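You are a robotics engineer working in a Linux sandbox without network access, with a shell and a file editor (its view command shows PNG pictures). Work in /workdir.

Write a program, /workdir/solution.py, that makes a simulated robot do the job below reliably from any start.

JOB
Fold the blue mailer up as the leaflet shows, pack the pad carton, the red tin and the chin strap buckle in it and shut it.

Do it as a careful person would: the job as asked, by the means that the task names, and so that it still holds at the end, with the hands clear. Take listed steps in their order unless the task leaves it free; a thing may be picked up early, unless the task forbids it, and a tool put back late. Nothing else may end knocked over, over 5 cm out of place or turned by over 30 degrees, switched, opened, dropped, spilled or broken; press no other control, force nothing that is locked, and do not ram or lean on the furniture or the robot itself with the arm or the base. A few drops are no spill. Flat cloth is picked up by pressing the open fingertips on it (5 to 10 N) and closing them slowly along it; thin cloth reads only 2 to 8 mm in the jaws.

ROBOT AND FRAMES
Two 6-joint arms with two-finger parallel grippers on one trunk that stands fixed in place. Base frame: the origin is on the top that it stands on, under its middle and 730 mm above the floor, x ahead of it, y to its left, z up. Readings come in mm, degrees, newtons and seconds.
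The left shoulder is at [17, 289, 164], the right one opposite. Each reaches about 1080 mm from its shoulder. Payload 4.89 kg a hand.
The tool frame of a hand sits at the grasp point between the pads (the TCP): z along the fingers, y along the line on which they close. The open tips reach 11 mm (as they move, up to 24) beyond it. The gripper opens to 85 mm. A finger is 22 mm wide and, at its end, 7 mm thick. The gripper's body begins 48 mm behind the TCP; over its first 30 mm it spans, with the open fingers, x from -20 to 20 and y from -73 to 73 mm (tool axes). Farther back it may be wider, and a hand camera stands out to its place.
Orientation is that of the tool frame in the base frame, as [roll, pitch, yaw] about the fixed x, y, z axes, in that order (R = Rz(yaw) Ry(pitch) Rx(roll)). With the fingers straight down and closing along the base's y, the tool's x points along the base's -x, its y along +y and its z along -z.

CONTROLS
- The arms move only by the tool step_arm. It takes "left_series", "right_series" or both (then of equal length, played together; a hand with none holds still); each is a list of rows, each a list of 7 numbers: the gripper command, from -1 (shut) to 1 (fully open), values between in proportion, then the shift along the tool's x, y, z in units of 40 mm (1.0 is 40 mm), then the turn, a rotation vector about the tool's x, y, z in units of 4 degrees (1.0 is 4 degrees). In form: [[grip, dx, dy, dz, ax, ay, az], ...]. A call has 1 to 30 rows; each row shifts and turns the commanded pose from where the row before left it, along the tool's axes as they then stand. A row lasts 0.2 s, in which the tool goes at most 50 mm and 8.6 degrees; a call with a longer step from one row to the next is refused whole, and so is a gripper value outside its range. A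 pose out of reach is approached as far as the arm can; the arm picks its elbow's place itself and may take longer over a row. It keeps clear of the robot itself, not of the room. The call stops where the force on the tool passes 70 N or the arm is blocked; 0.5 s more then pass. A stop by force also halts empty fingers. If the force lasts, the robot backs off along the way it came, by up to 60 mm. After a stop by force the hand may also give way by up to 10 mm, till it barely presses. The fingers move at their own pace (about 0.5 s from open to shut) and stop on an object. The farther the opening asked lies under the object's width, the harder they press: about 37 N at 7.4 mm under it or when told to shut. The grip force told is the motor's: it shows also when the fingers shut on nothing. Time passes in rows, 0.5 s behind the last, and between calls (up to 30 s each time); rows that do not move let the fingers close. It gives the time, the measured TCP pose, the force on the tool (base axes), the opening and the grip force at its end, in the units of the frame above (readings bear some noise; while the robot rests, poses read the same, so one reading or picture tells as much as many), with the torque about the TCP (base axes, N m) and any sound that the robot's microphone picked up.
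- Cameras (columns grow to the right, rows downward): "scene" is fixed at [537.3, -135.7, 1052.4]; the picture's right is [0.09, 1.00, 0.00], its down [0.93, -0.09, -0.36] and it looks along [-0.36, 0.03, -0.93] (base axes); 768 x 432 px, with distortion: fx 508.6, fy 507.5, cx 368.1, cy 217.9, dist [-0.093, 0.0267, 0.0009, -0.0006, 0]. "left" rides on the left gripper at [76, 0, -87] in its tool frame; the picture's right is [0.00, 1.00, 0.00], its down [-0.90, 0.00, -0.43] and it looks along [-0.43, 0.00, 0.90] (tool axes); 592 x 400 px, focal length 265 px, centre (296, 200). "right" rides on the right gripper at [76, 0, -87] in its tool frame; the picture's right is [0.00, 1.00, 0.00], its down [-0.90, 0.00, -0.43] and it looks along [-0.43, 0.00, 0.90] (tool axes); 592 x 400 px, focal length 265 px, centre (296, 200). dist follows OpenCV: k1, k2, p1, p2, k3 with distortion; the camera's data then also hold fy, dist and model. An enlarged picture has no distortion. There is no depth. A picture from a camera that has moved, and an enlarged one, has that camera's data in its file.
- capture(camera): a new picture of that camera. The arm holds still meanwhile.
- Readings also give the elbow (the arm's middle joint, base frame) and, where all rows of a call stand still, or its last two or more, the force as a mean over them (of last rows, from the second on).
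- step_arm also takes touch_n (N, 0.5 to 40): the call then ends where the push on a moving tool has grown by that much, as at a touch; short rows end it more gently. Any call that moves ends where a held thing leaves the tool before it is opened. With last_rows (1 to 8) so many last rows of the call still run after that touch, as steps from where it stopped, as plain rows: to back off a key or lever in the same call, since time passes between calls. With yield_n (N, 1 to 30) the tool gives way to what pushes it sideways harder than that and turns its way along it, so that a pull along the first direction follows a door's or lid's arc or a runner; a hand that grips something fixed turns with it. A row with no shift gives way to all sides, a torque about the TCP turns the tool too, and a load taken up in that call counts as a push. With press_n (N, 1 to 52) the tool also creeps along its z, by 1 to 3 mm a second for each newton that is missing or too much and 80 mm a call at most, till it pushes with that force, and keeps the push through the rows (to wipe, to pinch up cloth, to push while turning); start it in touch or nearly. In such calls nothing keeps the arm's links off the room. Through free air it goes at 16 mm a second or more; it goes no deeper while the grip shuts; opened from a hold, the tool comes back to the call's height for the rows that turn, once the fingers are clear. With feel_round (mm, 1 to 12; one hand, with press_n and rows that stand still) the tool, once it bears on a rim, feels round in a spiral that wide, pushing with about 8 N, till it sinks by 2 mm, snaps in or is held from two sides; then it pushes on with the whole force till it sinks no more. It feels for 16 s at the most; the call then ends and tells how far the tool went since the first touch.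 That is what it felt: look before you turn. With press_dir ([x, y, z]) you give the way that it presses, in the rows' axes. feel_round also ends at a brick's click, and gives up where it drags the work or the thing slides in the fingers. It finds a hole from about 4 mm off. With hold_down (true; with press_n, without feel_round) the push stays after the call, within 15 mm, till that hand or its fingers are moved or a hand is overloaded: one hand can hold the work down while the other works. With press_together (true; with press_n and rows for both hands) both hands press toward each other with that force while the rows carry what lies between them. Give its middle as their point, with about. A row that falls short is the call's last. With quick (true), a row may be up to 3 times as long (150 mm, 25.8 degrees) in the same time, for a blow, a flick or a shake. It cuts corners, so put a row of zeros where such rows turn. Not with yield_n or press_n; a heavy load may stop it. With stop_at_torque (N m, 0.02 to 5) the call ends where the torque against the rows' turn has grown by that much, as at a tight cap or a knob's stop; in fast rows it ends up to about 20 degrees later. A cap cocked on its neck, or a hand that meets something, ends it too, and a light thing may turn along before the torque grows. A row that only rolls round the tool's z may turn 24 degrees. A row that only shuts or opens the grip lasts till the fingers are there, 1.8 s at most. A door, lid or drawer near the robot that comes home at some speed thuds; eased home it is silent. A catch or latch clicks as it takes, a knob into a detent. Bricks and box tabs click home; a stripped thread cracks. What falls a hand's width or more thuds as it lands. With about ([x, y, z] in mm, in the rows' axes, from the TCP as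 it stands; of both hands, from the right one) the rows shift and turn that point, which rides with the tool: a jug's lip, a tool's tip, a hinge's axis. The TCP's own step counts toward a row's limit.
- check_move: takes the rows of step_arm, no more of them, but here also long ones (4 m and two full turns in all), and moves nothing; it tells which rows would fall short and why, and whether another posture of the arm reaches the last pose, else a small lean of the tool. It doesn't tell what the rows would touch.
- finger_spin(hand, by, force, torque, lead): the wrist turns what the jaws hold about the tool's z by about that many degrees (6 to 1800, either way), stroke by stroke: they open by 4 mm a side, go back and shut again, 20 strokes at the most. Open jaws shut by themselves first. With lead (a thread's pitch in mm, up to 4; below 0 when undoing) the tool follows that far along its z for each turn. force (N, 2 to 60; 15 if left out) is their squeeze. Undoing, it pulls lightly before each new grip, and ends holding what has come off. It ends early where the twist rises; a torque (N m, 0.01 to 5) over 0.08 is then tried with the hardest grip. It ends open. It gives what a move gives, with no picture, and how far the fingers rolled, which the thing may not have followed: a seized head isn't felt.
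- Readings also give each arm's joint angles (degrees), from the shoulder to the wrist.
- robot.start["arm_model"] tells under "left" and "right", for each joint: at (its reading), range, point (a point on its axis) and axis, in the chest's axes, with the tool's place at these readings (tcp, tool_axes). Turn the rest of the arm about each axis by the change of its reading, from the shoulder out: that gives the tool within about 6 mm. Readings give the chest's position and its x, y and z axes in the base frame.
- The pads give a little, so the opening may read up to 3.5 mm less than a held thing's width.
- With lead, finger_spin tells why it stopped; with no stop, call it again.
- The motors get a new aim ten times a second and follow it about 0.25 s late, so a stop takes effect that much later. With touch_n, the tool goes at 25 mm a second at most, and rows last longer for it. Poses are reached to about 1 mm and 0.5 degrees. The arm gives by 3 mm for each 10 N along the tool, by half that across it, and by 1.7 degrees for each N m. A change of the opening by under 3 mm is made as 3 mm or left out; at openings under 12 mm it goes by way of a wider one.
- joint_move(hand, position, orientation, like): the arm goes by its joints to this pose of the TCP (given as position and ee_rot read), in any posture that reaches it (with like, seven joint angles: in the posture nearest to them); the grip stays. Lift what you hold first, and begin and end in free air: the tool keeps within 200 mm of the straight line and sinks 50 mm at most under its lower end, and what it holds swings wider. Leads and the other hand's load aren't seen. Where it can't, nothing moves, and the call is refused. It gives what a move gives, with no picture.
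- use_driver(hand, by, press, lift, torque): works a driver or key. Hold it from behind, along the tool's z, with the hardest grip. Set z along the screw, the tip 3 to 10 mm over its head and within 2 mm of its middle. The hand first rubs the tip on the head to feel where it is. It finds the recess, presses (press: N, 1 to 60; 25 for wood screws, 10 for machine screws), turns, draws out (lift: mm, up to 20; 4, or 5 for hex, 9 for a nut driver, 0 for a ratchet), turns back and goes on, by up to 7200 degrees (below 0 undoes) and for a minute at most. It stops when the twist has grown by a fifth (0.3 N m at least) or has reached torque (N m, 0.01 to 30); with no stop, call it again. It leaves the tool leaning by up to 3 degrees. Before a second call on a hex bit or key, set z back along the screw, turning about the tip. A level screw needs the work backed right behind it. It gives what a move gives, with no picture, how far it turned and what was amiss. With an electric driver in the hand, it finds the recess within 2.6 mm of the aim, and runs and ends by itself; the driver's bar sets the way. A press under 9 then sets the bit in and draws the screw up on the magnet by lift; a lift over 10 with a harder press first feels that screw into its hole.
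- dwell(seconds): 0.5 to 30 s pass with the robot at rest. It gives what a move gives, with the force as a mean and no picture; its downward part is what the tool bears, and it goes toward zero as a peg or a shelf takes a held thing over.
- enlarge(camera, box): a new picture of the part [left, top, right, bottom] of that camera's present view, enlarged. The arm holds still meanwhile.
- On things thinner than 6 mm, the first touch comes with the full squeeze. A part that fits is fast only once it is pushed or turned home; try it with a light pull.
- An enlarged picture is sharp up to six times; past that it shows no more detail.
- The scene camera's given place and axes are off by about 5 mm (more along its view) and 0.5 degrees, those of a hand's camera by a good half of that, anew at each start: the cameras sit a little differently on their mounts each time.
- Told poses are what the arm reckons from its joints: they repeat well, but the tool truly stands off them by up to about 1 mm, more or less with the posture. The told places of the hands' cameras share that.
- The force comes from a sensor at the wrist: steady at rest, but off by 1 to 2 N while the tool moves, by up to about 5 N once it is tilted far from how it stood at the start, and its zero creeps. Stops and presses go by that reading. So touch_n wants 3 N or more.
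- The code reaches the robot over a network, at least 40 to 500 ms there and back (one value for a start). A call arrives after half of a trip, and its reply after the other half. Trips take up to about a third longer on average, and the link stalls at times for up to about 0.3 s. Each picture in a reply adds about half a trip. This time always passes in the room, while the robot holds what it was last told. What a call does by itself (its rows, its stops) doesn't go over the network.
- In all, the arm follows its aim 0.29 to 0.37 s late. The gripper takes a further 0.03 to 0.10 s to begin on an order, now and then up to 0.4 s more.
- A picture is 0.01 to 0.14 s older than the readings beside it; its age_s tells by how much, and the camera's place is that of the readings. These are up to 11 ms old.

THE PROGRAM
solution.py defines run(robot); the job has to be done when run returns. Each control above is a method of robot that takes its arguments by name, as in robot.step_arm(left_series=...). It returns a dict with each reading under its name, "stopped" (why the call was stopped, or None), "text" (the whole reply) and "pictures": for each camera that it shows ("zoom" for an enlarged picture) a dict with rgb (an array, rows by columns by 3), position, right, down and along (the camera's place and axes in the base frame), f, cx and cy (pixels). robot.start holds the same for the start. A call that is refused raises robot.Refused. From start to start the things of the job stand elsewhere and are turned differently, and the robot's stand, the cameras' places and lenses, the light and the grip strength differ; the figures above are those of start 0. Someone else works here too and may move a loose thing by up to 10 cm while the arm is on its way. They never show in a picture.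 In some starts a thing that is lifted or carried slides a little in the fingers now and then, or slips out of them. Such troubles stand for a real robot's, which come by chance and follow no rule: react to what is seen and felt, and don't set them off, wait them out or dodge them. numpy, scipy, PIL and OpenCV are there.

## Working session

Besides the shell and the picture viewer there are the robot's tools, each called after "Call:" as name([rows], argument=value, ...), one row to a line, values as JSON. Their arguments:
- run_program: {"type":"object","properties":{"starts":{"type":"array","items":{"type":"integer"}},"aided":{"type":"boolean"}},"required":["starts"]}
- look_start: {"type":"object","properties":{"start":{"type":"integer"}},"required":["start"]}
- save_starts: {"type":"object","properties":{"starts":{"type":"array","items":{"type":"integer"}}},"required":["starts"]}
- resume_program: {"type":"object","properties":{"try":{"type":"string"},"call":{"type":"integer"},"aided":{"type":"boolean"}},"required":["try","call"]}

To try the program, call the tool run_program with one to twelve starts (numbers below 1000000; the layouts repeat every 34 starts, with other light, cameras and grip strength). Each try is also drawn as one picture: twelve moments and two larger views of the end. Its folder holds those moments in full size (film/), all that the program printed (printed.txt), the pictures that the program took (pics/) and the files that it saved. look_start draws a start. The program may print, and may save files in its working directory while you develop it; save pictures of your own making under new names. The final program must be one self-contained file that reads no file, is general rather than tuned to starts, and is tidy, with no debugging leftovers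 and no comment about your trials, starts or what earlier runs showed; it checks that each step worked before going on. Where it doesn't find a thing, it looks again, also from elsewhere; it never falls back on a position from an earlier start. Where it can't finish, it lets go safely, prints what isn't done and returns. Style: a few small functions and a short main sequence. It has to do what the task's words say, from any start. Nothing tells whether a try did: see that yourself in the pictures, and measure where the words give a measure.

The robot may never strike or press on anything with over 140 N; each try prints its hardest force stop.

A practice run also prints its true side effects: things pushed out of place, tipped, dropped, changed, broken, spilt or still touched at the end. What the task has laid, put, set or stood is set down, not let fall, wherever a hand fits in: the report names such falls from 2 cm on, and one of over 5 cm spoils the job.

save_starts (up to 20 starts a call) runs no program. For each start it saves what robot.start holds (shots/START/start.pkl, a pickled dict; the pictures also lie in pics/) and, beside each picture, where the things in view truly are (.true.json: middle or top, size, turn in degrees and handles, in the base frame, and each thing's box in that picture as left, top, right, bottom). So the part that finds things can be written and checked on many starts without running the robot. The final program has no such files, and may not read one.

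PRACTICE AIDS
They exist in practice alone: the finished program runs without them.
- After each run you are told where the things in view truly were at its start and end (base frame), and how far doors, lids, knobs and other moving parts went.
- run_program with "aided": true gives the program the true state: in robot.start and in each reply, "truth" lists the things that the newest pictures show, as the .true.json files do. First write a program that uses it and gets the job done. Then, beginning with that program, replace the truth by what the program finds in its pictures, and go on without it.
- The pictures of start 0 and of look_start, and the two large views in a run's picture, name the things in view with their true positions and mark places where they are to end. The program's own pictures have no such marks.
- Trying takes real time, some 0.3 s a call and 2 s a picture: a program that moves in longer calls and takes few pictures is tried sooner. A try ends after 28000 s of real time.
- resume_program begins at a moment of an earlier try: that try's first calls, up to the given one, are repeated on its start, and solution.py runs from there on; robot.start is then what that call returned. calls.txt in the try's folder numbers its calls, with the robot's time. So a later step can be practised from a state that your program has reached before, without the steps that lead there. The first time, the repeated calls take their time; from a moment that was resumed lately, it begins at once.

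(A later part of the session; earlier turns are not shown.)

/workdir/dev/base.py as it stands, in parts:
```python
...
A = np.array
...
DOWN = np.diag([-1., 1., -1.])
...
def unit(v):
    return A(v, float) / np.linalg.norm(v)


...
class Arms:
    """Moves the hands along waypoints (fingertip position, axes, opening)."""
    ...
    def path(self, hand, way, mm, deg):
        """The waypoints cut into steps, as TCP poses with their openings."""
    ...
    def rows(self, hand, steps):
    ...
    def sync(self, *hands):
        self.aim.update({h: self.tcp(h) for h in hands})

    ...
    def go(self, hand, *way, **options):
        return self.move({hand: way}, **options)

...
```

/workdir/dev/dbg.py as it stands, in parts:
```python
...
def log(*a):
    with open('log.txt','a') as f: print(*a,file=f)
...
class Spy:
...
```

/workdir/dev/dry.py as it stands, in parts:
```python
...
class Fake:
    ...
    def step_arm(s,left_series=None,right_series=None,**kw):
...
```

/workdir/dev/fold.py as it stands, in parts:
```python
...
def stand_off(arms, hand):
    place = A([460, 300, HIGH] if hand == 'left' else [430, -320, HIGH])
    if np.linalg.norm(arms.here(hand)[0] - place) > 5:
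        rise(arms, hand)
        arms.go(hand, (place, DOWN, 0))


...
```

```bash
cd /workdir && grep -h -i "short by" runs/0[5-8]*/log.txt 2>/dev/null | cut -c1-520 | sort | uniq | head -40
```

```text
  NOTE 1 left hand out of reach, approached as far as the arm can: row 4 (row 4: the arm would meet the robot's body; short by 18.0 mm and 0.0 degrees)
  NOTE 1 right hand out of reach, approached as far as the arm can: row 2 (row 2: the arm would meet the robot's body; short by 8.0 mm and 4.0 degrees)
  NOTE 11 right hand out of reach, approached as far as the arm can: row 5 (row 5: the arm would meet the other arm; short by 16.0 mm and 0.0 degrees)
  NOTE 12 right hand out of reach, approached as far as the arm can: row 4 (row 4: the arm would meet the other arm; short by 18.0 mm and 0.0 degrees)
  NOTE 129 right hand out of reach, approached as far as the arm can: row 5 (row 5: joint 2 at its end (1 is at the shoulder); short by 18.0 mm and 0.0 degrees)
  NOTE 13 right hand out of reach, approached as far as the arm can: row 4 (row 4: the arm would meet the other arm; short by 18.0 mm and 0.0 degrees)
  NOTE 130 right hand out of reach, approached as far as the arm can: row 4 (row 4: joint 2, 3 at its end (1 is at the shoulder); short by 5.0 mm and 0.0 degrees)
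  NOTE 166 left hand out of reach, approached as far as the arm can: row 6 (row 6: the arm would meet the other arm; short by 11.0 mm and 0.0 degrees)
  NOTE 167 left hand out of reach, approached as far as the arm can: row 4 (row 4: the arm would meet the other arm; short by 18.0 mm and 0.0 degrees)
  NOTE 168 left hand out of reach, approached as far as the arm can: row 4 (row 4: the arm would meet the other arm; short by 18.0 mm and 0.0 degrees)
  NOTE 2 left hand out of reach, approached as far as the arm can: row 4 (row 4: the arm would meet the robot's body; short by 18.0 mm and 0.0 degrees)
  NOTE 239 right hand out of reach, approached as far as the arm can: row 2 (row 2: the arm would meet the robot's body; short by 11.0 mm and 0.0 degrees)
  NOTE 316 left hand out of reach, approached as far as the arm can: row 4 (row 4: the arm would meet the robot's body; short by 5.0 mm and 0.0 degrees)
  NOTE 346 left hand out of reach, approached as far as the arm can: row 6 (row 6: the arm would meet the robot's body; short by 3.0 mm and 0.0 degrees)
  NOTE 376 left hand out of reach, approached as far as the arm can: row 6 (row 6: the arm would meet the robot's body; short by 5.0 mm and 0.0 degrees)
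  NOTE 406 left hand out of reach, approached as far as the arm can: row 7 (row 7: the arm would meet the robot's body; short by 5.0 mm and 0.0 degrees)
  NOTE 436 left hand out of reach, approached as far as the arm can: row 7 (row 7: the arm would meet the robot's body; short by 5.0 mm and 0.0 degrees)
  NOTE 466 left hand out of reach, approached as far as the arm can: row 6 (row 6: the arm would meet the robot's body; short by 4.0 mm and 0.0 degrees)
  NOTE 5 right hand out of reach, approached as far as the arm can: row 5 (row 5: joint 2 at its end (1 is at the shoulder); short by 16.0 mm and 0.0 degrees)
  NOTE 6 left hand out of reach, approached as far as the arm can: row 4 (row 4: the arm would meet the robot's body; short by 18.0 mm and 0.0 degrees)
  NOTE 6 right hand out of reach, approached as far as the arm can: row 5 (row 5: joint 2 at its end (1 is at the shoulder); short by 18.0 mm and 0.0 degrees)
  NOTE 7 left hand out of reach, approached as far as the arm can: row 4 (row 4: the arm would meet the robot's body; short by 18.0 mm and 0.0 degrees)
["left hand out of reach, approached as far as the arm can: row 3 (row 3: the arm would meet the robot's body; short by 6.0 mm and 0.0 degrees)"]
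right hand would fall short: row 24, 25, 26, 27 (row 24: the arm would meet the robot's body; short by 7.0 mm and 0.0 degrees; no clear posture reaches the last pose from here)
```

```bash
cd /workdir && cat runs/085_start460/log.txt | cut -c1-400; cat dev/e25.py; cat dev/b2.sh; sed -n 1,400p runs/084_start460/calls.txt | sed -n 120,175p | cut -c1-200
```

```text
["left hand out of reach, approached as far as the arm can: row 3 (row 3: the arm would meet the robot's body; short by 6.0 mm and 0.0 degrees)"]
left [290.2, 101.9, 57.4] [-179.4, 32.1, 116.4] [19.0, 0.2, 0.0, 159.2, 183.0, 67.6, -40.0] [-2.6, 2.1, -0.4]
right [294.6, -102.4, 28.1] [-179.4, 15.1, -67.6] [23.6, 3.3, 0.0, 143.6, 147.8, 74.9, -88.5] [-5.2, -0.6, 43.8]
[281. -54.   0.] -67.0 M[281.0 -54.0 2.0] -67.0 tilt 0 B=90 F=75 lBE=3 rBE=85 rFE=84
  NOTE 1 left hand out of reach, approached as far as the arm can: row 4 (row 4: the arm would meet the robot's body; short by 18.0 mm and 0.0 degrees)
   mv 1 l [296.  90.  37.] [-179.   32.  116.] q [ 19.   0.   0. 159. 183.  68. -40.]
PRINT Drawing the left hand back: a pose is out of reach
  NOTE 2 left hand out of reach, approached as far as the arm can: row 4 (row 4: the arm would meet the robot's body; short by 18.0 mm and 0.0 degrees)
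   mv 2 l [296.  91.  37.] [-180.   32.  116.] q [ 19.   0.   0. 159. 183.  68. -40.]
PRINT Drawing the left hand back: a pose is out of reach
  MOVED 3 blue mailer [281.0, -54.0, 2.0] -67.0 -> [279.0, -63.0, 2.0] -62.0 0
   mv 3 r [ 298. -113.   57.] [-180.   15.  -68.] q [ 21.  -7.   0. 141. 134.  75. -91.]
   mv 4 r [ 298. -113.  235.] [180.   0. -68.] q [ 32. -16.   0. 116. 100.  90. -80.]
   mv 5 r [ 430. -319.  236.] [-180.   -0.  180.] q [ -5. -17.   0. 117. 100.  90.  -5.]
  NOTE 6 left hand out of reach, approached as far as the arm can: row 4 (row 4: the arm would meet the robot's body; short by 18.0 mm and 0.0 degrees)
   mv 6 l [295.  91.  39.] [-179.   32.  116.] q [ 19.   0.   0. 159. 183.  68. -40.]
PRINT Drawing the left hand back: a pose is out of reach
  NOTE 7 left hand out of reach, approached as far as the arm can: row 4 (row 4: the arm would meet the robot's body; short by 18.0 mm and 0.0 degrees)
   mv 7 l [295.  93.  41.] [-179.   32.  116.] q [ 19.   0.   0. 159. 183.  68. -40.]
PRINT Drawing the left hand back: a pose is out of reach
   mv 8 r [ 430. -319.  305.] [-180.   -0.  180.] q [ -5. -18.   0. 107.  89.  90.  -5.]
   mv 9 r [ 430. -320.  249.] [-180.    0. -180.] q [ -5. -18.   0. 116.  98.  90.  -5.]

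_move=Arms.move
def move(self,ways,*a,**k):
    try:
        return _move(self,ways,*a,**k)
    finally:
        for h in ways: log('   mv',self.robot.n,h[0],self.tip(h).round(),A(self.now[h+'_ee_rot']).round(),'q',A(self.now[h+'_joint angles']).round())
Arms.move=move
def run(robot):
    s=robot.start
    log([l for l in s['text'].split('\n') if 'reach' in l or 'stopped' in l])
    for h in HANDS: log(h,s[h+'_position'],s[h+'_ee_rot'],s[h+'_joint angles'],s[h+'_contact_force'])
    arms,box=resumed(robot); log(box.c,box.yaw,arms.robot.parts())
    arms.pressed.add('right')
    recover(arms,box)
#!/bin/bash
cd /workdir/dev; cat base.py model.py see.py items.py fold.py lid.py dbg.py main.py $1.py > /workdir/solution.py; python3 -m py_compile /workdir/solution.py
120 289.1 s step_arm
121 289.2 s capture
122 290.7 s step_arm
123 290.8 s capture
124 293.1 s step_arm
125 297.2 s step_arm
126 298.4 s step_arm
127 300.1 s step_arm
128 302.2 s step_arm
129 302.2 s capture
130 306.2 s step_arm
131 307.5 s step_arm
132 308.6 s step_arm
133 313.4 s step_arm
134 319.0 s dwell
135 321.2 s step_arm
136 322.3 s step_arm
137 324.1 s step_arm
138 325.4 s step_arm
139 326.5 s step_arm
140 333.1 s step_arm
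141 334.0 s step_arm
142 339.6 s dwell
143 342.2 s step_arm
144 343.3 s step_arm
145 344.8 s step_arm
146 346.6 s step_arm
147 347.7 s step_arm
148 349.5 s step_arm
149 352.2 s step_arm
150 354.4 s step_arm
151 354.4 s capture
152 359.7 s step_arm
153 360.9 s step_arm
154 362.6 s step_arm
155 365.2 s step_arm
156 365.3 s capture
157 369.3 s step_arm
158 370.6 s step_arm
159 371.7 s step_arm
160 376.5 s step_arm
161 382.1 s dwell
162 384.3 s step_arm
163 385.4 s step_arm
164 387.3 s step_arm
165 388.5 s step_arm
166 389.6 s step_arm
167 391.2 s step_arm
168 392.1 s step_arm
169 397.7 s dwell
170 398.9 s step_arm
171 399.8 s step_arm
172 401.4 s step_arm
173 403.1 s step_arm
174 405.4 s step_arm
175 407.0 s step_arm
```

```bash
cd /workdir && cat dev/see.py
```

```text
def ramp(value, zero, one):
    return np.clip((value - zero) / (one - zero), 0, 1)


class View:
    """A hand camera's picture. The mount's error, a shift (mm) and a turn (degrees), is shared by a hand's pictures."""

    def __init__(self, picture, gap, mount):
        self.rgb = cv2.GaussianBlur(picture['rgb'].astype('f4'), (0, 0), .6)
        self.position, self.f, self.middle = A(picture['position']), picture['f'], A([picture['cx'], picture['cy']]) - .5
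        self.axes, self.mount = A([picture[way] for way in ('right', 'down', 'along')]).T, mount
        row, column = np.indices(self.rgb.shape[:2])
        aside = np.abs(column - self.middle[0])
        self.clear = ((row < 218 + .42 * np.maximum(aside - 110, 0)) | (aside < gap - 18) & (row < 300)).astype('f4')
        red, green, blue = np.moveaxis(self.rgb + 4, 2, 0)
        self.cool, warm, light = (blue - red) / (blue + red), (red - green) / (red + green), red + green + blue
        wood = ((self.cool < -.04) & (self.cool > -.33) & (light > 120)).astype('f4') + 1e-3
        local = lambda image: cv2.blur(image * wood, (151, 151)) / cv2.blur(wood, (151, 151))
        tint, light, yellow = self.cool - local(self.cool), light / local(light), (green - blue) / (green + blue)
        bluest = np.percentile(np.append(self.cool[self.cool > .2], [.4] * 500), 80)
        self.blue = ramp(self.cool - max(bluest - .24, .06), -.04, .04)
        self.red = ramp(warm, .05, .1) * ramp(warm - 1.5 * yellow, .04, .12)
        self.orange = ramp(tint, -.08, -.16) * ramp(warm - local(warm), .04, .1) * (1 - self.red)
        self.white = np.maximum(self.orange, ramp(tint, .025, .06) * ramp(light, .45, .65) * ramp(self.cool, .21, .13))
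        self.black = np.maximum(self.orange, ramp(tint, .02, .07) * ramp(light, .95, .72) * ramp(self.cool, .21, .13))

    def eye(self):
        return self.position + self.axes @ self.mount[:3]

    def turn(self):
        return self.axes @ Rotation.from_rotvec(self.mount[3:], degrees=True).as_matrix()

    def pixels(self, points):
        d = (points - self.eye()) @ self.turn()
        return self.middle + self.f * d[..., :2] / np.maximum(d[..., 2:], 1)

    def rays(self, pixels):
        return np.insert((pixels - self.middle) / self.f, 2, 1, axis=-1) @ self.turn().T

    def read(self, image, pixels):
        return cv2.remap(image.astype('f4'), pixels.astype('f4'), None, cv2.INTER_LINEAR)

    def plan(self, image, grid):
        """An image of this view laid on a grid of points, and where it is seen at all."""
        pixels = self.pixels(grid)
        return self.read(image, pixels), self.read(self.clear, pixels) > .99

    def shadow(self, points, z):
        """The places at height z that these points hide."""
        eye = self.eye()
        return eye + (points - eye) * (eye[2] - z) / np.maximum(eye[2] - points[:, 2:], 60)


def grid(x0, x1, y0, y1, z, step):
    x, y = np.meshgrid(np.arange(x0, x1, step), np.arange(y0, y1, step))
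    return np.dstack([x, y, x * 0 + z])


def match(shade, points, shapes, yaws, ring, weight=1):
    """Score, place and yaw at which the shapes cover the shade best, with none of it in a ring round them."""
    step, found = points[0, 1, 0] - points[0, 0, 0], []
    for yaw in yaws:
        polygons = [polygon[:, :2] / step for polygon in shapes(yaw)]
        size = int(max(np.abs(polygon).max() for polygon in polygons) + ring / step + 2)
        inside = np.zeros((2 * size + 1,) * 2, np.uint8)
        for polygon in polygons:
            cv2.fillConvexPoly(inside, cv2.convexHull(np.round((polygon + size) * 16).astype(np.int32)), 1, shift=4)
        around = (cv2.distanceTransform(1 - inside, cv2.DIST_L2, 3) <= ring / step) & (inside == 0)
        kernel = cv2.GaussianBlur((inside / inside.sum() - around / around.sum()).astype('f4'), (0, 0), 1.5)
        _, score, _, (i, j) = cv2.minMaxLoc(cv2.filter2D(shade.astype('f4'), -1, kernel) * weight)
        found.append((score, yaw, points[j, i, :2]))
    score, yaw, place = max(found, key=lambda entry: entry[0])
    return score, place, yaw


def mosaic(views, shade, points):
    """The mean of the views' shades on the grid; a neutral value where none sees it."""
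    plans = [view.plan(shade(view), points) for view in views]
    return (sum(plan * seen for plan, seen in plans) + .003) / (sum(seen for _, seen in plans) + .01)


def render(view, pixels, box):
    """The number of the panel that should show at each pixel, and whether it is blue there."""
    rays = view.rays(pixels)
    depth, panel, blue = (np.full(rays.shape[:-1], nothing) for nothing in (np.inf, -1, False))
    for number, ((normals, offsets, printed), R, t) in enumerate(zip(SLABS, *frames(box.c, box.yaw, box.angles))):
        slope = rays @ R @ normals.T + 1e-12
        reach = (offsets - normals @ ((view.eye() - t) @ R)) / slope
        enter = np.where(slope < 0, reach, 0)
        hit = enter.max(-1) < np.minimum(np.where(slope > 0, reach, np.inf).min(-1), depth)
        depth[hit], panel[hit], blue[hit] = enter[hit].max(-1), number, printed[enter[hit].argmax(-1)]
    return panel, blue


def visible_rim(view, box):
    """The rim points at which the blue should end in a view: their numbers, their pixels and the ways out there."""
    pixels, ahead = view.pixels(rim_points(box)), view.pixels(rim_points(box, ALONG))
    out = (ahead - pixels)[:, ::-1] * [1, -1] / (np.linalg.norm(ahead - pixels, axis=1, keepdims=True) + 1e-9)
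    panel, blue = render(view, pixels[:, None] + out[:, None] * [[-3], [-.3], [.3], [3]], box)
    flip = ~blue[:, 1]
    out[flip], blue[flip] = -out[flip], blue[flip, ::-1]
    good = blue[:, 0] & blue[:, 1] & ~blue[:, 2] & (panel[:, 1:3] == OWNER[:, None]).any(1)
    good &= (view.read(view.clear, pixels[:, None] + out[:, None] * [[-4], [4]]) > .99).all(1)
    return np.flatnonzero(good), pixels[good], out[good]


def rim_offsets(view, pixels, out, reach):
    """How far out from each pixel the nearest end of the blue lies; nan where there is none within reach."""
    if not len(pixels):
        return np.zeros(0)
    offsets = np.arange(-reach - 2, reach + 2.1, .5)
    line = pixels[:, None] + out[:, None] * offsets[:, None]
    blue = view.read(view.blue, line) > .5
    drop = np.maximum(-np.gradient(view.read(view.rgb[..., 2] - view.rgb[..., 0], line), axis=1), 0) ** 2
    ends = blue[:, :-4] & blue[:, 2:-2] & blue[:, 3:-1] & ~blue[:, 4:]
    nearest = np.where(ends, np.abs(offsets[4:]), 99).argmin(1)
    drop *= np.abs(offsets - offsets[4:][nearest, None]) < 2.1
    return np.where(ends.any(1), drop @ offsets / (drop.sum(1) + 1e-6), np.nan)


def fit(box, views, mounts=(), reaches=(12, 8, 5, 3, 2)):
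    """Fits the box's place, its loose creases (those not at 0 or 90) and the mounts given to the edges seen.
    Tells for each rim point that should show whether it does."""
    names = [name for name in box.angles if box.angles[name] % 90]
    x = start = np.hstack([box.c[:2], box.yaw, [box.angles[name] for name in names], *mounts])
    sure = np.hstack([[.03] * 3, [.15] * len(names), [.3, .3, .3, 2, 2, 2] * len(mounts)])
    def misses(x):
        box.place(x[:2], x[2])
        box.angles.update(zip(names, x[3:]))
        for mount, values in zip(mounts, x[3 + len(names):].reshape(-1, 6)):
            mount[:] = values
        points = rim_points(box)
        return np.hstack([np.sum((view.pixels(points[numbers]) - pixels) * out, 1) - offset
                          for view, (numbers, pixels, out), offset in zip(views, marks, offsets)])
    def costs(x):
        miss = np.nan_to_num(misses(x)) * 3 / reach
        return np.hstack([np.sign(miss) * np.sqrt(np.log1p(miss ** 2)), (x - start) * sure])
    for reach in reaches:
        marks = [visible_rim(view, box) for view in views]
        offsets = [rim_offsets(view, pixels, out, reach) for view, (_, pixels, out) in zip(views, marks)]
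        x = least_squares(costs, x, max_nfev=12).x
        agrees = np.abs(misses(x)) < 1.5
    return agrees


def picture(arms, hand):
    return View(arms.robot.capture(camera=hand)['pictures'][hand], arms.opening(hand), arms.mount[hand])


def survey(arms, again=0):
    """Pictures of the whole table from both hands, each from several sides; from other places each time again."""
    arms.move({hand: [above(arms.here(hand), 380), (A([430, SIGN[hand] * 250 - 40, 380]), DOWN, 85)] for hand in HANDS})
    views = []
    for hand, sign in SIGN.items():
        for x, y, z, heading, tilt in ((290, 190, 300, -90, 15), (310, 60, 180, 180, 0), (260, 60, 250, 90, 0), (400, 220, 330, 15, 20)):
            pose = grip((x + 12 * again, sign * (y - 15 * again) - 40, max(z, 280) if again else z, sign * heading, tilt), 85)
            arms.go(hand, pose, pose)
            views.append(picture(arms, hand))
    return views


def cover_blue(box, view):
    """Moves the box to where its silhouette roughly covers the blue in a view."""
    gain = cv2.resize((view.blue - .5) * view.clear, None, fx=.25, fy=.25, interpolation=cv2.INTER_AREA)
    def loss(x):
        covered = np.zeros(gain.shape, np.uint8)
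        for outline in outlines(x[:2], x[2], box.angles):
            cv2.fillConvexPoly(covered, np.int32(view.pixels(outline) * 4), 1, shift=4)
        return -gain[covered > 0].sum()
    x = A([*box.c[:2], box.yaw])
    for size in (1, .4):
        x = minimize(loss, x, method='Nelder-Mead', options={'initial_simplex': x + size * np.eye(4, 3) * [50, 50, 20], 'xatol': .5, 'fatol': 9}).x
    box.place(x[:2], x[2])


def refit(box, view):
    """Fits the box to one view, from afar if need be; gives how far it has moved, or None if it does not show."""
    centre, yaw, angles = box.c, box.yaw, box.angles
    for afar in (False, True):
        if afar:
            cover_blue(box, view)
        box.angles = dict(angles)
        box.agrees = fit(box, [view])
        box.seen, box.angles = box.angles, angles
        if box.agrees.sum() > max(.4 * len(box.agrees), 25):
            return np.linalg.norm(box.c - centre) + 2 * abs(box.yaw - yaw)
        box.place(centre, yaw)


def view_box(arms, box, hand, v, z, tilt=0):
    """A picture of the box from above. The other hand stands off unless it is holding the box."""
    if other(hand) not in arms.pressed:
        stand_off(arms, other(hand))
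    rise(arms, hand)
    pose = roomiest(hand, box, [box.at([box.side(hand) * 60, v - back, z], lean(Y, tilt, rot(Z, turn) @ -Y), 85)
                                for back in (0, 35, 70, 110) for turn in (0, -20, 20)], 5)
    arms.go(hand, pose, pose)
    return picture(arms, hand)


def look(arms, box, hand):
    """Fits the box anew and gives the picture. Fails if the box is being held in a wrong place."""
    for v, up in ((25, 0), (25, 0), (0, 60), (45, 40), (25, 0)):
        view = view_box(arms, box, hand, v, HIGH + up)
        moved = refit(box, view)
        lookinfo(arms,box,hand,moved)
        if moved is not None and moved < 20:
            return view
        if moved is not None and other(hand) in arms.pressed:
            break
    raise Failed('the mailer is not where it should be')


def support(box, view, name):
    """The share of the edges carried by a crease that show where they should."""
    numbers, pixels, out = visible_rim(view, box)
    turned = rim_points(box, angles={**box.angles, name: box.angles[name] + 30})
    carried = np.linalg.norm(turned - rim_points(box), axis=1)[numbers] > 10
    return np.isfinite(rim_offsets(view, pixels[carried], out[carried], 3)).mean() if carried.sum() > 5 else 1


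def left_behind(box, view, name):
    """The share of blue in the part of a view that a crease's panels would cover only if it were flat."""
    pixels, flat = grid(0, view.blue.shape[1], 0, view.blue.shape[0], 0, 5)[..., :2], copy.copy(box)
    flat.angles = {**box.angles, name: 0}
    only = (render(view, pixels, flat)[0] >= 0) & (render(view, pixels, box)[0] < 0) & (view.read(view.clear, pixels) > .99)
    return view.read(view.blue, pixels)[only].sum() / (only.sum() + 5)


def stands(box, view, name):
    """Whether the last fit found a crease at its angle, and the view bears that out."""
    seen = copy.copy(box)
    seen.angles = box.seen
    return abs(box.seen[name] - box.angles[name]) < 15 and support(seen, view, name) > .5 and left_behind(seen, view, name) < .3


def folded(arms, box, hand, angles):
    """Whether a picture shows the creases at these angles; if so, the box takes them over."""
    stand_off(arms, hand)
    stand_off(arms, other(hand))
    centre, yaw, before = box.c, box.yaw, box.angles
    for pose in ((110, 200, 35), (90, 220, 25)) if angles.get('lid') == 90 else ((25, HIGH), (45, HIGH + 30)):
        view = view_box(arms, box, hand, *pose)
        box.angles = {**before, **angles}
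        moved = refit(box, view)
        lookinfo(arms,box,hand,moved,angles,view)
        if moved is not None and box.agrees.mean() > .55 and all(stands(box, view, name) for name in angles if angles[name] > 0):
            return True
        box.angles = before
        box.place(centre, yaw)
    look(arms, box, hand)
    return False


def find_blank(box, views):
    points = grid(-250, 560, -550, 500, 3, 5)
    score, place, yaw = match(mosaic(views, lambda view: view.blue, points), points,
                              lambda yaw: outlines((0, 0), yaw, {}), range(0, 360, 3), 20)
    box.place(place, yaw)
    return score


def find_edge(views):
    """The x of the table's far edge."""
    points = grid(280, 500, -400, 400, 0, 2)
    cool = mosaic(views, lambda view: np.minimum(view.cool, .08), points)
    return points[0, np.median(cool[:, 6:] - cool[:, :-6], 0).argmax() + 3, 0]
```

```bash
cd /workdir && grep -h -i "out of reach" runs/*/log.txt 2>/dev/null | grep NOTE | sed 's/NOTE [0-9]*//' | sed 's/[0-9.]* mm and [0-9.]*/N/; s/row [0-9]*/row R/g' | sort | uniq -c | sort -rn | cut -c1-260 | head -20
cat > dev/e26.py <<'EOF'

def run(robot):
    robot=Spy(robot); arms=Arms(robot)
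    stand_off(arms,'right')
    R=Rotation.from_euler('xyz',[-179.4,32.1,116.4],degrees=True).as_matrix()
    tip=A([296.,90,37])+120*Z
    base=tip+A([30,-40,0])
    arms.go('left',(base+[60,0,100],DOWN,0),(base+[0,0,0],R,0))
    way=unit([-.6,.8,0])
    for depth in range(20,90,4):
        steps=arms.path('left',[(base+way*(depth-16),R,0),(base+way*depth,R,0),(base+way*(depth-16),R,0),(base,R,0)],200,7)
        steps=arms.path('left',[(base+way*(depth-16),R,0),(base+way*depth,R,0),(base+way*(depth-16),R,0),(base,R,0)],16,7)
        t=arms.now['t']
        arms.now=robot.step_arm(left_series=arms.rows('left',steps))
        log(depth,len(steps),round(arms.now['t']-t,1),arms.now['stopped'],(arms.tip('left')-base)@way,arms.now['left_joint angles'][3])
        if 'out of reach' in arms.now['text']:
            if np.linalg.norm(arms.tip('left')-base)>3:
                p=arms.tip('left'); arms.now=robot.step_arm(left_series=[[-1,0,0,0,0,0,0]]*3); log('    still',arms.tip('left')-p)
                arms.sync('left'); arms.go('left',(base,R,0)); log('    back',arms.tip('left')-base)
EOF
dev/b2.sh e26
```

```text
     21    left hand out of reach, approached as far as the arm can: row R (row R: the arm would meet the robot's body; short by N degrees)
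      5    right hand out of reach, approached as far as the arm can: row R (row R: the arm would meet the robot's body; short by N degrees)
      5    left hand out of reach, approached as far as the arm can: row R (row R: the arm would meet the other arm; short by N degrees)
      3    right hand out of reach, approached as far as the arm can: row R (row R: the arm would meet the other arm; short by N degrees)
      3    right hand out of reach, approached as far as the arm can: row R (row R: joint 2 at its end (1 is at the shoulder); short by N degrees)
      1    right hand out of reach, approached as far as the arm can: row R (row R: joint 6 at its end (1 is at the shoulder); short by N degrees)
      1    right hand out of reach, approached as far as the arm can: row R (row R: joint 2, 3 at its end (1 is at the shoulder); short by N degrees)
```

Call:
run_program(starts=[0])

```text
start 0: the program ran to its end; ended at 47 s after 20 calls; force stops 0; side effects: none; picture: runs/086_start0/film.png
truly, at the start (base frame, mm): blue mailer middle [175.0, -87.0, 2.0], turned 60.0 degrees; pad carton middle [214.0, -429.0, 9.0], turned 128.0 degrees; blue mailer inside top [171.0, -85.0, 3.0], turned 60.0 degrees; red tin middle [255.0, 253.0, 9.0], turned 139.0 degrees; chin strap buckle middle [161.0, 295.0, 8.0], turned -29.0 degrees; vice screw bar middle [380.0, 428.0, 216.0], turned to -0.0 degrees (shut 0.0, open 200.0); blue mailer right inner wall middle [272.0, 81.0, 2.0], turned to 0.0 degrees (shut 90.0, open 0.0); blue mailer right front ear middle [307.0, -31.0, 2.0], turned to -0.0 degrees (shut 90.0, open 0.0); blue mailer right wall top middle [255.0, 51.0, 2.0], turned to 0.0 degrees (shut 90.0, open 0.0); vice jaw middle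 [380.0, 502.0, 240.0], slid to -0.0 (shut 0.0, open 80.0); blue mailer right outer wall middle [237.0, 21.0, 2.0], turned to -0.0 degrees (shut 90.0, open 0.0)
truly, at the end (base frame, mm): blue mailer middle [175.0, -87.0, 2.0], turned 60.0 degrees; pad carton middle [214.0, -429.0, 9.0], turned 128.0 degrees; blue mailer inside top [171.0, -85.0, 3.0], turned 60.0 degrees; red tin middle [255.0, 253.0, 9.0], turned 139.0 degrees; blue mailer right inner wall middle [272.0, 81.0, 2.0], turned to 0.0 degrees (shut 90.0, open 0.0); blue mailer right wall top middle [255.0, 51.0, 2.0], turned to 0.0 degrees (shut 90.0, open 0.0); blue mailer right outer wall middle [237.0, 21.0, 2.0], turned to -0.0 degrees (shut 90.0, open 0.0); blue mailer right front ear middle [307.0, -31.0, 2.0], turned to -0.0 degrees (shut 90.0, open 0.0); blue mailer right back ear middle [157.0, 56.0, 2.0], turned to 0.0 degrees (shut 90.0, open 0.0); blue mailer front wall middle [251.0, -131.0, 2.0], turned to 0.0 degrees (shut 90.0, open 0.0); blue mailer back wall middle [98.0, -43.0, 2.0], turned to -0.0 degrees (shut 90.0, open 0.0); blue mailer right lid wing middle [76.0, 91.0, 2.0], turned to 0.0 degrees (shut 90.0, open 0.0); blue mailer lid middle [24.0, 0.0, 2.0], turned to -0.0 degrees (shut 90.0, open 0.0); blue mailer left front ear middle [192.0, -230.0, 2.0], turned to -0.0 degrees (shut 90.0, open 0.0); vice screw bar middle [380.0, 428.0, 216.0], turned to -0.0 degrees (shut 0.0, open 200.0); blue mailer left outer wall middle [112.0, -195.0, 2.0], turned to -0.0 degrees (shut 90.0, open 0.0)
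truly, parts that move: vice screw bar turns from 0 (shut) to 200 (open) degrees: -0 at the start, -0 to -0 on the way, -0 at the end; blue mailer right inner wall turns from 90 (shut) to 0 (open) degrees: 0 at the start, 0 to 0 on the way, 0 at the end; blue mailer right front ear turns from 90 (shut) to 0 (open) degrees: -0 at the start, -0 to -0 on the way, -0 at the end; blue mailer right wall top turns from 90 (shut) to 0 (open) degrees: 0 at the start, 0 to 0 on the way, 0 at the end; vice jaw slides from 0 (shut) to 80 (open) mm: -0 at the start, -0 to -0 on the way, -0 at the end; blue mailer right outer wall turns from 90 (shut) to 0 (open) degrees: -0 at the start, -0 to -0 on the way, -0 at the end; blue mailer left front ear turns from 90 (shut) to 0 (open) degrees: -0 at the start, -0 to -0 on the way, -0 at the end; blue mailer front wall turns from 90 (shut) to 0 (open) degrees: 0 at the start, 0 to 0 on the way, 0 at the end
```

```bash
cd /workdir && cp tmp/final_v4.py solution.py; cat runs/086_start0/log.txt | cut -c1-260
```

```text
20 4 1.5 None 0.49202196330434167 142.5
24 4 1.6 None 0.527274841232645 142.5
28 4 1.5 None -0.012725158767364088 142.4
32 4 1.6 None -0.2927251587673709 142.3
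36 6 1.9 None -0.05272515876735043 142.4
40 6 2.0 None -0.15272515876736178 142.4
44 6 2.0 None 0.22727484123262232 142.4
48 6 1.9 None 0.22727484123264502 142.4
52 8 2.4 None -0.3727251587673777 142.3
56 8 2.3 None 0.42727484123264503 142.4
60 8 2.4 None 0.18727484123264732 142.4
64 8 2.3 None -0.1327251587673686 142.3
68 10 2.8 None 0.08727484123262456 142.4
72 10 2.7 None 0.027274841232645026 142.4
76 10 2.8 None 0.08727484123263594 142.4
80 10 2.7 None 0.1672748412326314 142.4
84 12 3.2 None 0.12727484123263366 142.4
88 12 3.1 None -0.1327251587673686 142.3
```

```bash
cd /workdir && sed -i 's/range(20,90,4)/range(90,150,2)/' dev/e26.py && dev/b2.sh e26
```

```text
(no output)
```

Call:
run_program(starts=[0], aided=true)

```text
start 0: the program ran to its end; ended at 104 s after 36 calls; force stops 0; side effects: pressed on wally- with the arm or base; picture: runs/087_start0/film.png
truly, at the start (base frame, mm): blue mailer middle [175.0, -87.0, 2.0], turned 60.0 degrees; pad carton middle [214.0, -429.0, 9.0], turned 128.0 degrees; blue mailer inside top [171.0, -85.0, 3.0], turned 60.0 degrees; red tin middle [255.0, 253.0, 9.0], turned 139.0 degrees; chin strap buckle middle [161.0, 295.0, 8.0], turned -29.0 degrees; vice screw bar middle [380.0, 428.0, 216.0], turned to -0.0 degrees (shut 0.0, open 200.0); blue mailer right inner wall middle [272.0, 81.0, 2.0], turned to 0.0 degrees (shut 90.0, open 0.0); blue mailer right front ear middle [307.0, -31.0, 2.0], turned to -0.0 degrees (shut 90.0, open 0.0); blue mailer right wall top middle [255.0, 51.0, 2.0], turned to 0.0 degrees (shut 90.0, open 0.0); vice jaw middle [380.0, 502.0, 240.0], slid to -0.0 (shut 0.0, open 80.0); blue mailer right outer wall middle [237.0, 21.0, 2.0], turned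 to -0.0 degrees (shut 90.0, open 0.0)
truly, at the end (base frame, mm): blue mailer middle [175.0, -87.0, 2.0], turned 60.0 degrees; pad carton middle [214.0, -429.0, 9.0], turned 128.0 degrees; blue mailer inside top [171.0, -85.0, 3.0], turned 60.0 degrees; red tin middle [255.0, 253.0, 9.0], turned 139.0 degrees; blue mailer right inner wall middle [272.0, 81.0, 2.0], turned to 0.0 degrees (shut 90.0, open 0.0); blue mailer right wall top middle [255.0, 51.0, 2.0], turned to 0.0 degrees (shut 90.0, open 0.0); blue mailer right outer wall middle [237.0, 21.0, 2.0], turned to -0.0 degrees (shut 90.0, open 0.0); blue mailer right back ear middle [157.0, 56.0, 2.0], turned to 0.0 degrees (shut 90.0, open 0.0); blue mailer right front ear middle [307.0, -31.0, 2.0], turned to -0.0 degrees (shut 90.0, open 0.0); blue mailer right lid wing middle [76.0, 91.0, 2.0], turned to 0.0 degrees (shut 90.0, open 0.0); vice screw bar middle [380.0, 428.0, 216.0], turned to -0.0 degrees (shut 0.0, open 200.0); blue mailer back wall middle [98.0, -43.0, 2.0], turned to -0.0 degrees (shut 90.0, open 0.0); blue mailer lid middle [24.0, 0.0, 2.0], turned to -0.0 degrees (shut 90.0, open 0.0); vice jaw middle [380.0, 502.0, 240.0], slid to -0.0 (shut 0.0, open 80.0); blue mailer front wall middle [251.0, -131.0, 2.0], turned to 0.0 degrees (shut 90.0, open 0.0); blue mailer left front ear middle [192.0, -230.0, 2.0], turned to -0.0 degrees (shut 90.0, open 0.0)
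truly, parts that move: vice screw bar turns from 0 (shut) to 200 (open) degrees: -0 at the start, -0 to -0 on the way, -0 at the end; blue mailer right inner wall turns from 90 (shut) to 0 (open) degrees: 0 at the start, 0 to 0 on the way, 0 at the end; blue mailer right front ear turns from 90 (shut) to 0 (open) degrees: -0 at the start, -0 to -0 on the way, -0 at the end; blue mailer right wall top turns from 90 (shut) to 0 (open) degrees: 0 at the start, 0 to 0 on the way, 0 at the end; vice jaw slides from 0 (shut) to 80 (open) mm: -0 at the start, -0 to -0 on the way, -0 at the end; blue mailer right outer wall turns from 90 (shut) to 0 (open) degrees: -0 at the start, -0 to -0 on the way, -0 at the end; blue mailer left front ear turns from 90 (shut) to 0 (open) degrees: -0 at the start, -0 to -0 on the way, -0 at the end; blue mailer front wall turns from 90 (shut) to 0 (open) degrees: 0 at the start, 0 to 0 on the way, 0 at the end
```

```bash
cd /workdir && cp tmp/final_v4.py solution.py; cat runs/087_start0/log.txt | cut -c1-220
```

```text
90 12 3.1 None 0.2404348506897918 142.6
92 12 3.2 None -0.18436722962428576 142.5
94 12 3.1 None 0.295632770375704 142.5
96 12 3.2 None 0.015632770375719945 142.5
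98 14 3.5 None -0.04436722962427099 142.5
100 14 3.6 None 0.1756327703757279 142.6
102 14 3.5 None 0.11563277037571423 142.6
104 14 3.6 None 0.11563277037571423 142.6
106 14 3.5 None -0.18436722962428576 142.5
108 14 3.6 None -0.16436722962429826 142.5
110 14 3.5 None 0.5156327703757143 142.6
112 14 3.6 None 0.17563277037571084 142.6
114 16 3.9 None -0.5043672296242846 142.5
116 16 4.1 None -0.004367229624278962 142.6
118 16 3.9 None -0.5043672296242733 142.5
120 16 4.0 None -0.34436722962427097 142.5
  STOP 19 stopped in row 10 (left hand): the arm was blocked (upper arm on something outside); the commanded pose is now the measured one
122 16 3.7 stopped in row 10 (left hand): the arm was blocked (upper arm on something outside); the commanded pose is now the measured one 115.2988892142547 153.1
  STOP 20 stopped in row 2 (left hand): the arm was blocked; the commanded pose is now the measured one
124 16 1.7 stopped in row 2 (left hand): the arm was blocked; the commanded pose is now the measured one 109.27631153481119 152.6
  STOP 21 stopped in row 3 (left hand): the arm was blocked (forearm on something outside); the commanded pose is now the measured one
126 16 2.6 stopped in row 3 (left hand): the arm was blocked (forearm on something outside); the commanded pose is now the measured one 112.25631153481118 152.3
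  STOP 22 stopped in row 3 (left hand): the arm was blocked (forearm on something outside); the commanded pose is now the measured one
  NOTE 22 left hand out of reach, approached as far as the arm can: row 3 (row 3: the arm would meet the robot's body; short by 3.0 mm and 0.0 degrees)
128 16 2.4 stopped in row 3 (left hand): the arm was blocked (forearm on something outside); the commanded pose is now the measured one 114.69774618835444 151.9
    still [ 0.2 -0.1 -0.1]
    back [-0.3  0.  -0.4]
  STOP 25 stopped in row 10 (left hand): the arm was blocked; the commanded pose is now the measured one
130 18 4.0 stopped in row 10 (left hand): the arm was blocked; the commanded pose is now the measured one 108.77774912632646 152.5
  STOP 26 stopped in row 3 (left hand): the arm was blocked; the commanded pose is now the measured one
132 18 1.9 stopped in row 3 (left hand): the arm was blocked; the commanded pose is now the measured one 117.33774912632644 152.8
  STOP 27 stopped in row 2 (left hand): the arm was blocked (upper arm on something outside); the commanded pose is now the measured one
134 18 2.2 stopped in row 2 (left hand): the arm was blocked (upper arm on something outside); the commanded pose is now the measured one 112.4254334921249 152.6
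  STOP 28 stopped in row 3 (left hand): the arm was blocked (forearm on something outside); the commanded pose is now the measured one
136 18 2.2 stopped in row 3 (left hand): the arm was blocked (forearm on something outside); the commanded pose is now the measured one 114.26923827718508 152.4
  STOP 29 stopped in row 3 (left hand): the arm was blocked (forearm on something outside); the commanded pose is now the measured one
138 18 2.2 stopped in row 3 (left hand): the arm was blocked (forearm on something outside); the commanded pose is now the measured one 116.64923827718508 152.3
  STOP 30 stopped in row 3 (left hand): the arm was blocked (forearm on something outside); the commanded pose is now the measured one
  NOTE 30 left hand out of reach, approached as far as the arm can: row 3 (row 3: the arm would meet the robot's body; short by 3.0 mm and 0.0 degrees)
140 18 2.2 stopped in row 3 (left hand): the arm was blocked (forearm on something outside); the commanded pose is now the measured one 122.59931819962476 151.9
    still [ 1.1 -1.7  0. ]
    back [-0.2  0.   0.6]
  STOP 33 stopped in row 10 (left hand): the arm was blocked; the commanded pose is now the measured one
142 18 3.5 stopped in row 10 (left hand): the arm was blocked; the commanded pose is now the measured one 108.76854661300828 152.5
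  STOP 34 stopped in row 3 (left hand): the arm was blocked; the commanded pose is now the measured one
144 18 2.6 stopped in row 3 (left hand): the arm was blocked; the commanded pose is now the measured one 111.48010803408583 152.2
  STOP 35 stopped in row 3 (left hand): the arm was blocked (forearm on something outside); the commanded pose is now the measured one
146 20 2.5 stopped in row 3 (left hand): the arm was blocked (forearm on something outside); the commanded pose is now the measured one 113.45691520883736 152.1
  STOP 36 stopped in row 3 (left hand): the arm was blocked; the commanded pose is now the measured one
148 20 1.9 stopped in row 3 (left hand): the arm was blocked; the commanded pose is now the measured one 121.6375719661254 151.9
```

```bash
cd /workdir && sed -i 's/tip=A(\[296.,90,37\])+120\*Z/tip=A([296.,90,37])/; s/range(90,150,2)/np.arange(42,66,1.5)/' dev/e26.py && cat >> dev/e26.py <<'EOF'
        if arms.now['stopped']: break
EOF
dev/b2.sh e26
```

```text
(no output)
```

Call:
run_program(starts=[0], aided=true)

```text
start 0: the program ran to its end; ended at 42 s after 18 calls; force stops 0; side effects: none; picture: runs/088_start0/film.png
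truly, at the start (base frame, mm): blue mailer middle [175.0, -87.0, 2.0], turned 60.0 degrees; pad carton middle [214.0, -429.0, 9.0], turned 128.0 degrees; blue mailer inside top [171.0, -85.0, 3.0], turned 60.0 degrees; red tin middle [255.0, 253.0, 9.0], turned 139.0 degrees; chin strap buckle middle [161.0, 295.0, 8.0], turned -29.0 degrees; vice screw bar middle [380.0, 428.0, 216.0], turned to -0.0 degrees (shut 0.0, open 200.0); blue mailer right inner wall middle [272.0, 81.0, 2.0], turned to 0.0 degrees (shut 90.0, open 0.0); blue mailer right front ear middle [307.0, -31.0, 2.0], turned to -0.0 degrees (shut 90.0, open 0.0); blue mailer right wall top middle [255.0, 51.0, 2.0], turned to 0.0 degrees (shut 90.0, open 0.0); vice jaw middle [380.0, 502.0, 240.0], slid to -0.0 (shut 0.0, open 80.0); blue mailer right outer wall middle [237.0, 21.0, 2.0], turned to -0.0 degrees (shut 90.0, open 0.0)
truly, at the end (base frame, mm): blue mailer middle [175.0, -87.0, 2.0], turned 60.0 degrees; pad carton middle [214.0, -429.0, 9.0], turned 128.0 degrees; blue mailer inside top [171.0, -85.0, 3.0], turned 60.0 degrees; red tin middle [255.0, 253.0, 9.0], turned 139.0 degrees; blue mailer right inner wall middle [272.0, 81.0, 2.0], turned to 0.0 degrees (shut 90.0, open 0.0); blue mailer right wall top middle [255.0, 51.0, 2.0], turned to 0.0 degrees (shut 90.0, open 0.0); blue mailer right front ear middle [307.0, -31.0, 2.0], turned to -0.0 degrees (shut 90.0, open 0.0); blue mailer right outer wall middle [237.0, 21.0, 2.0], turned to -0.0 degrees (shut 90.0, open 0.0); blue mailer right back ear middle [157.0, 56.0, 2.0], turned to 0.0 degrees (shut 90.0, open 0.0); blue mailer front wall middle [251.0, -131.0, 2.0], turned to 0.0 degrees (shut 90.0, open 0.0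); blue mailer back wall middle [98.0, -43.0, 2.0], turned to -0.0 degrees (shut 90.0, open 0.0); blue mailer right lid wing middle [76.0, 91.0, 2.0], turned to 0.0 degrees (shut 90.0, open 0.0); blue mailer lid middle [24.0, 0.0, 2.0], turned to -0.0 degrees (shut 90.0, open 0.0); blue mailer left front ear middle [192.0, -230.0, 2.0], turned to -0.0 degrees (shut 90.0, open 0.0); blue mailer left outer wall middle [112.0, -195.0, 2.0], turned to -0.0 degrees (shut 90.0, open 0.0); blue mailer left back ear middle [42.0, -143.0, 2.0], turned to 0.0 degrees (shut 90.0, open 0.0)
truly, parts that move: vice screw bar turns from 0 (shut) to 200 (open) degrees: -0 at the start, -0 to -0 on the way, -0 at the end; blue mailer right inner wall turns from 90 (shut) to 0 (open) degrees: 0 at the start, 0 to 0 on the way, 0 at the end; blue mailer right front ear turns from 90 (shut) to 0 (open) degrees: -0 at the start, -0 to -0 on the way, -0 at the end; blue mailer right wall top turns from 90 (shut) to 0 (open) degrees: 0 at the start, 0 to 0 on the way, 0 at the end; vice jaw slides from 0 (shut) to 80 (open) mm: -0 at the start, -0 to -0 on the way, -0 at the end; blue mailer right outer wall turns from 90 (shut) to 0 (open) degrees: -0 at the start, -0 to -0 on the way, -0 at the end; blue mailer left front ear turns from 90 (shut) to 0 (open) degrees: -0 at the start, -0 to -0 on the way, -0 at the end; blue mailer front wall turns from 90 (shut) to 0 (open) degrees: 0 at the start, 0 to 0 on the way, 0 at the end
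```

```bash
cd /workdir && cp tmp/final_v4.py solution.py; cat runs/088_start0/log.txt | cut -c1-220
```

```text
42.0 6 1.9 None 0.2816315925429194 151.3
43.5 6 2.0 None 0.5016315925429012 151.4
45.0 6 1.9 None 0.06163159254292619 151.3
46.5 6 2.1 None -0.49378284742049916 151.2
48.0 6 2.0 None 0.33680751131799413 151.3
49.5 8 2.3 None 0.38163159254290807 151.3
51.0 8 2.4 None 0.12163159254292281 151.3
52.5 8 2.3 None -2.098368407457099 150.9
54.0 8 2.4 None -4.3983684074570935 150.6
55.5 8 2.3 None -5.318368407457086 150.5
57.0 8 2.4 None -6.8983684074570935 150.2
58.5 8 2.3 None -8.29836840745707 150.0
60.0 8 2.4 None -9.03836840745709 149.9
61.5 8 2.3 None -11.110364629925096 149.6
63.0 8 2.4 None -13.243192488682013 149.2
64.5 10 2.7 None -14.458368407457101 149.0
```

```bash
cd /workdir && cat > dev/e26.py <<'EOF'

def run(robot):
    robot=Spy(robot); arms=Arms(robot)
    stand_off(arms,'right')
    R=Rotation.from_euler('xyz',[-179.4,32.1,116.4],degrees=True).as_matrix()
    base=A([326.,50,37])
    arms.go('left',(base+[60,0,100],DOWN,0),(base+[0,0,0],R,0))
    way=unit([-.6,.8,0])
    for depth in (52,53,54,55,56,58,60,63):
        arms.sync('left'); arms.go('left',(base,R,0))
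        steps=arms.path('left',[(base+way*(depth-16),R,0),(base+way*depth,R,0),(base+way*(depth-16),R,0),(base,R,0)],16.1,7)
        t=arms.now['t']
        arms.now=robot.step_arm(left_series=arms.rows('left',steps))
        log(depth,len(steps),round(arms.now['t']-t,1),arms.now['stopped'],(arms.tip('left')-base)@way,arms.now['left_joint angles'][3])
        if arms.now['stopped']: break
EOF
dev/b2.sh e26
```

```text
(no output)
```

Call:
run_program(starts=[0], aided=true)

```text
start 0: the program ran to its end; ended at 29 s after 18 calls; force stops 0; side effects: none; picture: runs/089_start0/film.png
truly, at the start (base frame, mm): blue mailer middle [175.0, -87.0, 2.0], turned 60.0 degrees; pad carton middle [214.0, -429.0, 9.0], turned 128.0 degrees; blue mailer inside top [171.0, -85.0, 3.0], turned 60.0 degrees; red tin middle [255.0, 253.0, 9.0], turned 139.0 degrees; chin strap buckle middle [161.0, 295.0, 8.0], turned -29.0 degrees; vice screw bar middle [380.0, 428.0, 216.0], turned to -0.0 degrees (shut 0.0, open 200.0); blue mailer right inner wall middle [272.0, 81.0, 2.0], turned to 0.0 degrees (shut 90.0, open 0.0); blue mailer right front ear middle [307.0, -31.0, 2.0], turned to -0.0 degrees (shut 90.0, open 0.0); blue mailer right wall top middle [255.0, 51.0, 2.0], turned to 0.0 degrees (shut 90.0, open 0.0); vice jaw middle [380.0, 502.0, 240.0], slid to -0.0 (shut 0.0, open 80.0); blue mailer right outer wall middle [237.0, 21.0, 2.0], turned to -0.0 degrees (shut 90.0, open 0.0)
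truly, at the end (base frame, mm): blue mailer middle [175.0, -87.0, 2.0], turned 60.0 degrees; pad carton middle [214.0, -429.0, 9.0], turned 128.0 degrees; blue mailer inside top [171.0, -85.0, 3.0], turned 60.0 degrees; red tin middle [255.0, 253.0, 9.0], turned 139.0 degrees; blue mailer right inner wall middle [272.0, 81.0, 2.0], turned to 0.0 degrees (shut 90.0, open 0.0); blue mailer right wall top middle [255.0, 51.0, 2.0], turned to 0.0 degrees (shut 90.0, open 0.0); blue mailer right outer wall middle [237.0, 21.0, 2.0], turned to -0.0 degrees (shut 90.0, open 0.0); blue mailer right front ear middle [307.0, -31.0, 2.0], turned to -0.0 degrees (shut 90.0, open 0.0); blue mailer right back ear middle [157.0, 56.0, 2.0], turned to 0.0 degrees (shut 90.0, open 0.0); blue mailer right lid wing middle [76.0, 91.0, 2.0], turned to 0.0 degrees (shut 90.0, open 0.0); blue mailer front wall middle [251.0, -131.0, 2.0], turned to 0.0 degrees (shut 90.0, open 0.0); blue mailer back wall middle [98.0, -43.0, 2.0], turned to -0.0 degrees (shut 90.0, open 0.0); blue mailer lid middle [24.0, 0.0, 2.0], turned to -0.0 degrees (shut 90.0, open 0.0); blue mailer tuck flap middle [-48.0, 41.0, 2.0], turned to -0.0 degrees (shut 90.0, open 0.0); blue mailer left front ear middle [192.0, -230.0, 2.0], turned to -0.0 degrees (shut 90.0, open 0.0); blue mailer left outer wall middle [112.0, -195.0, 2.0], turned to -0.0 degrees (shut 90.0, open 0.0)
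truly, parts that move: vice screw bar turns from 0 (shut) to 200 (open) degrees: -0 at the start, -0 to -0 on the way, -0 at the end; blue mailer right inner wall turns from 90 (shut) to 0 (open) degrees: 0 at the start, 0 to 0 on the way, 0 at the end; blue mailer right front ear turns from 90 (shut) to 0 (open) degrees: -0 at the start, -0 to -0 on the way, -0 at the end; blue mailer right wall top turns from 90 (shut) to 0 (open) degrees: 0 at the start, 0 to 0 on the way, 0 at the end; vice jaw slides from 0 (shut) to 80 (open) mm: -0 at the start, -0 to -0 on the way, -0 at the end; blue mailer right outer wall turns from 90 (shut) to 0 (open) degrees: -0 at the start, -0 to -0 on the way, -0 at the end; blue mailer left front ear turns from 90 (shut) to 0 (open) degrees: -0 at the start, -0 to -0 on the way, -0 at the end; blue mailer front wall turns from 90 (shut) to 0 (open) degrees: 0 at the start, 0 to 0 on the way, 0 at the end
```

```bash
cd /workdir && cp tmp/final_v4.py solution.py; cat runs/089_start0/log.txt | cut -c1-220
```

```text
52 8 2.4 None -1.0197975092268337 151.1
53 8 2.4 None -1.9121674033470584 150.8
  NOTE 8 left hand out of reach, approached as far as the arm can: row 4 (row 4: the arm would meet the robot's body; short by 4.0 mm and 0.0 degrees)
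54 8 1.7 None 49.446825954295484 159.2
  NOTE 10 left hand out of reach, approached as far as the arm can: row 4 (row 4: the arm would meet the robot's body; short by 4.0 mm and 0.0 degrees)
55 8 1.6 None 51.33708453116835 159.4
  NOTE 12 left hand out of reach, approached as far as the arm can: row 4 (row 4: the arm would meet the robot's body; short by 4.0 mm and 0.0 degrees)
56 8 1.6 None 51.767497719478555 159.3
  NOTE 14 left hand out of reach, approached as far as the arm can: row 4 (row 4: the arm would meet the robot's body; short by 7.0 mm and 0.0 degrees)
58 8 1.6 None 50.88749771947855 159.2
  NOTE 16 left hand out of reach, approached as far as the arm can: row 4 (row 4: the arm would meet the robot's body; short by 9.0 mm and 0.0 degrees)
60 8 1.5 None 51.26749771947856 159.2
  NOTE 18 left hand out of reach, approached as far as the arm can: row 4 (row 4: the arm would meet the robot's body; short by 13.0 mm and 0.0 degrees)
63 8 1.6 None 49.84749771947857 159.0
```

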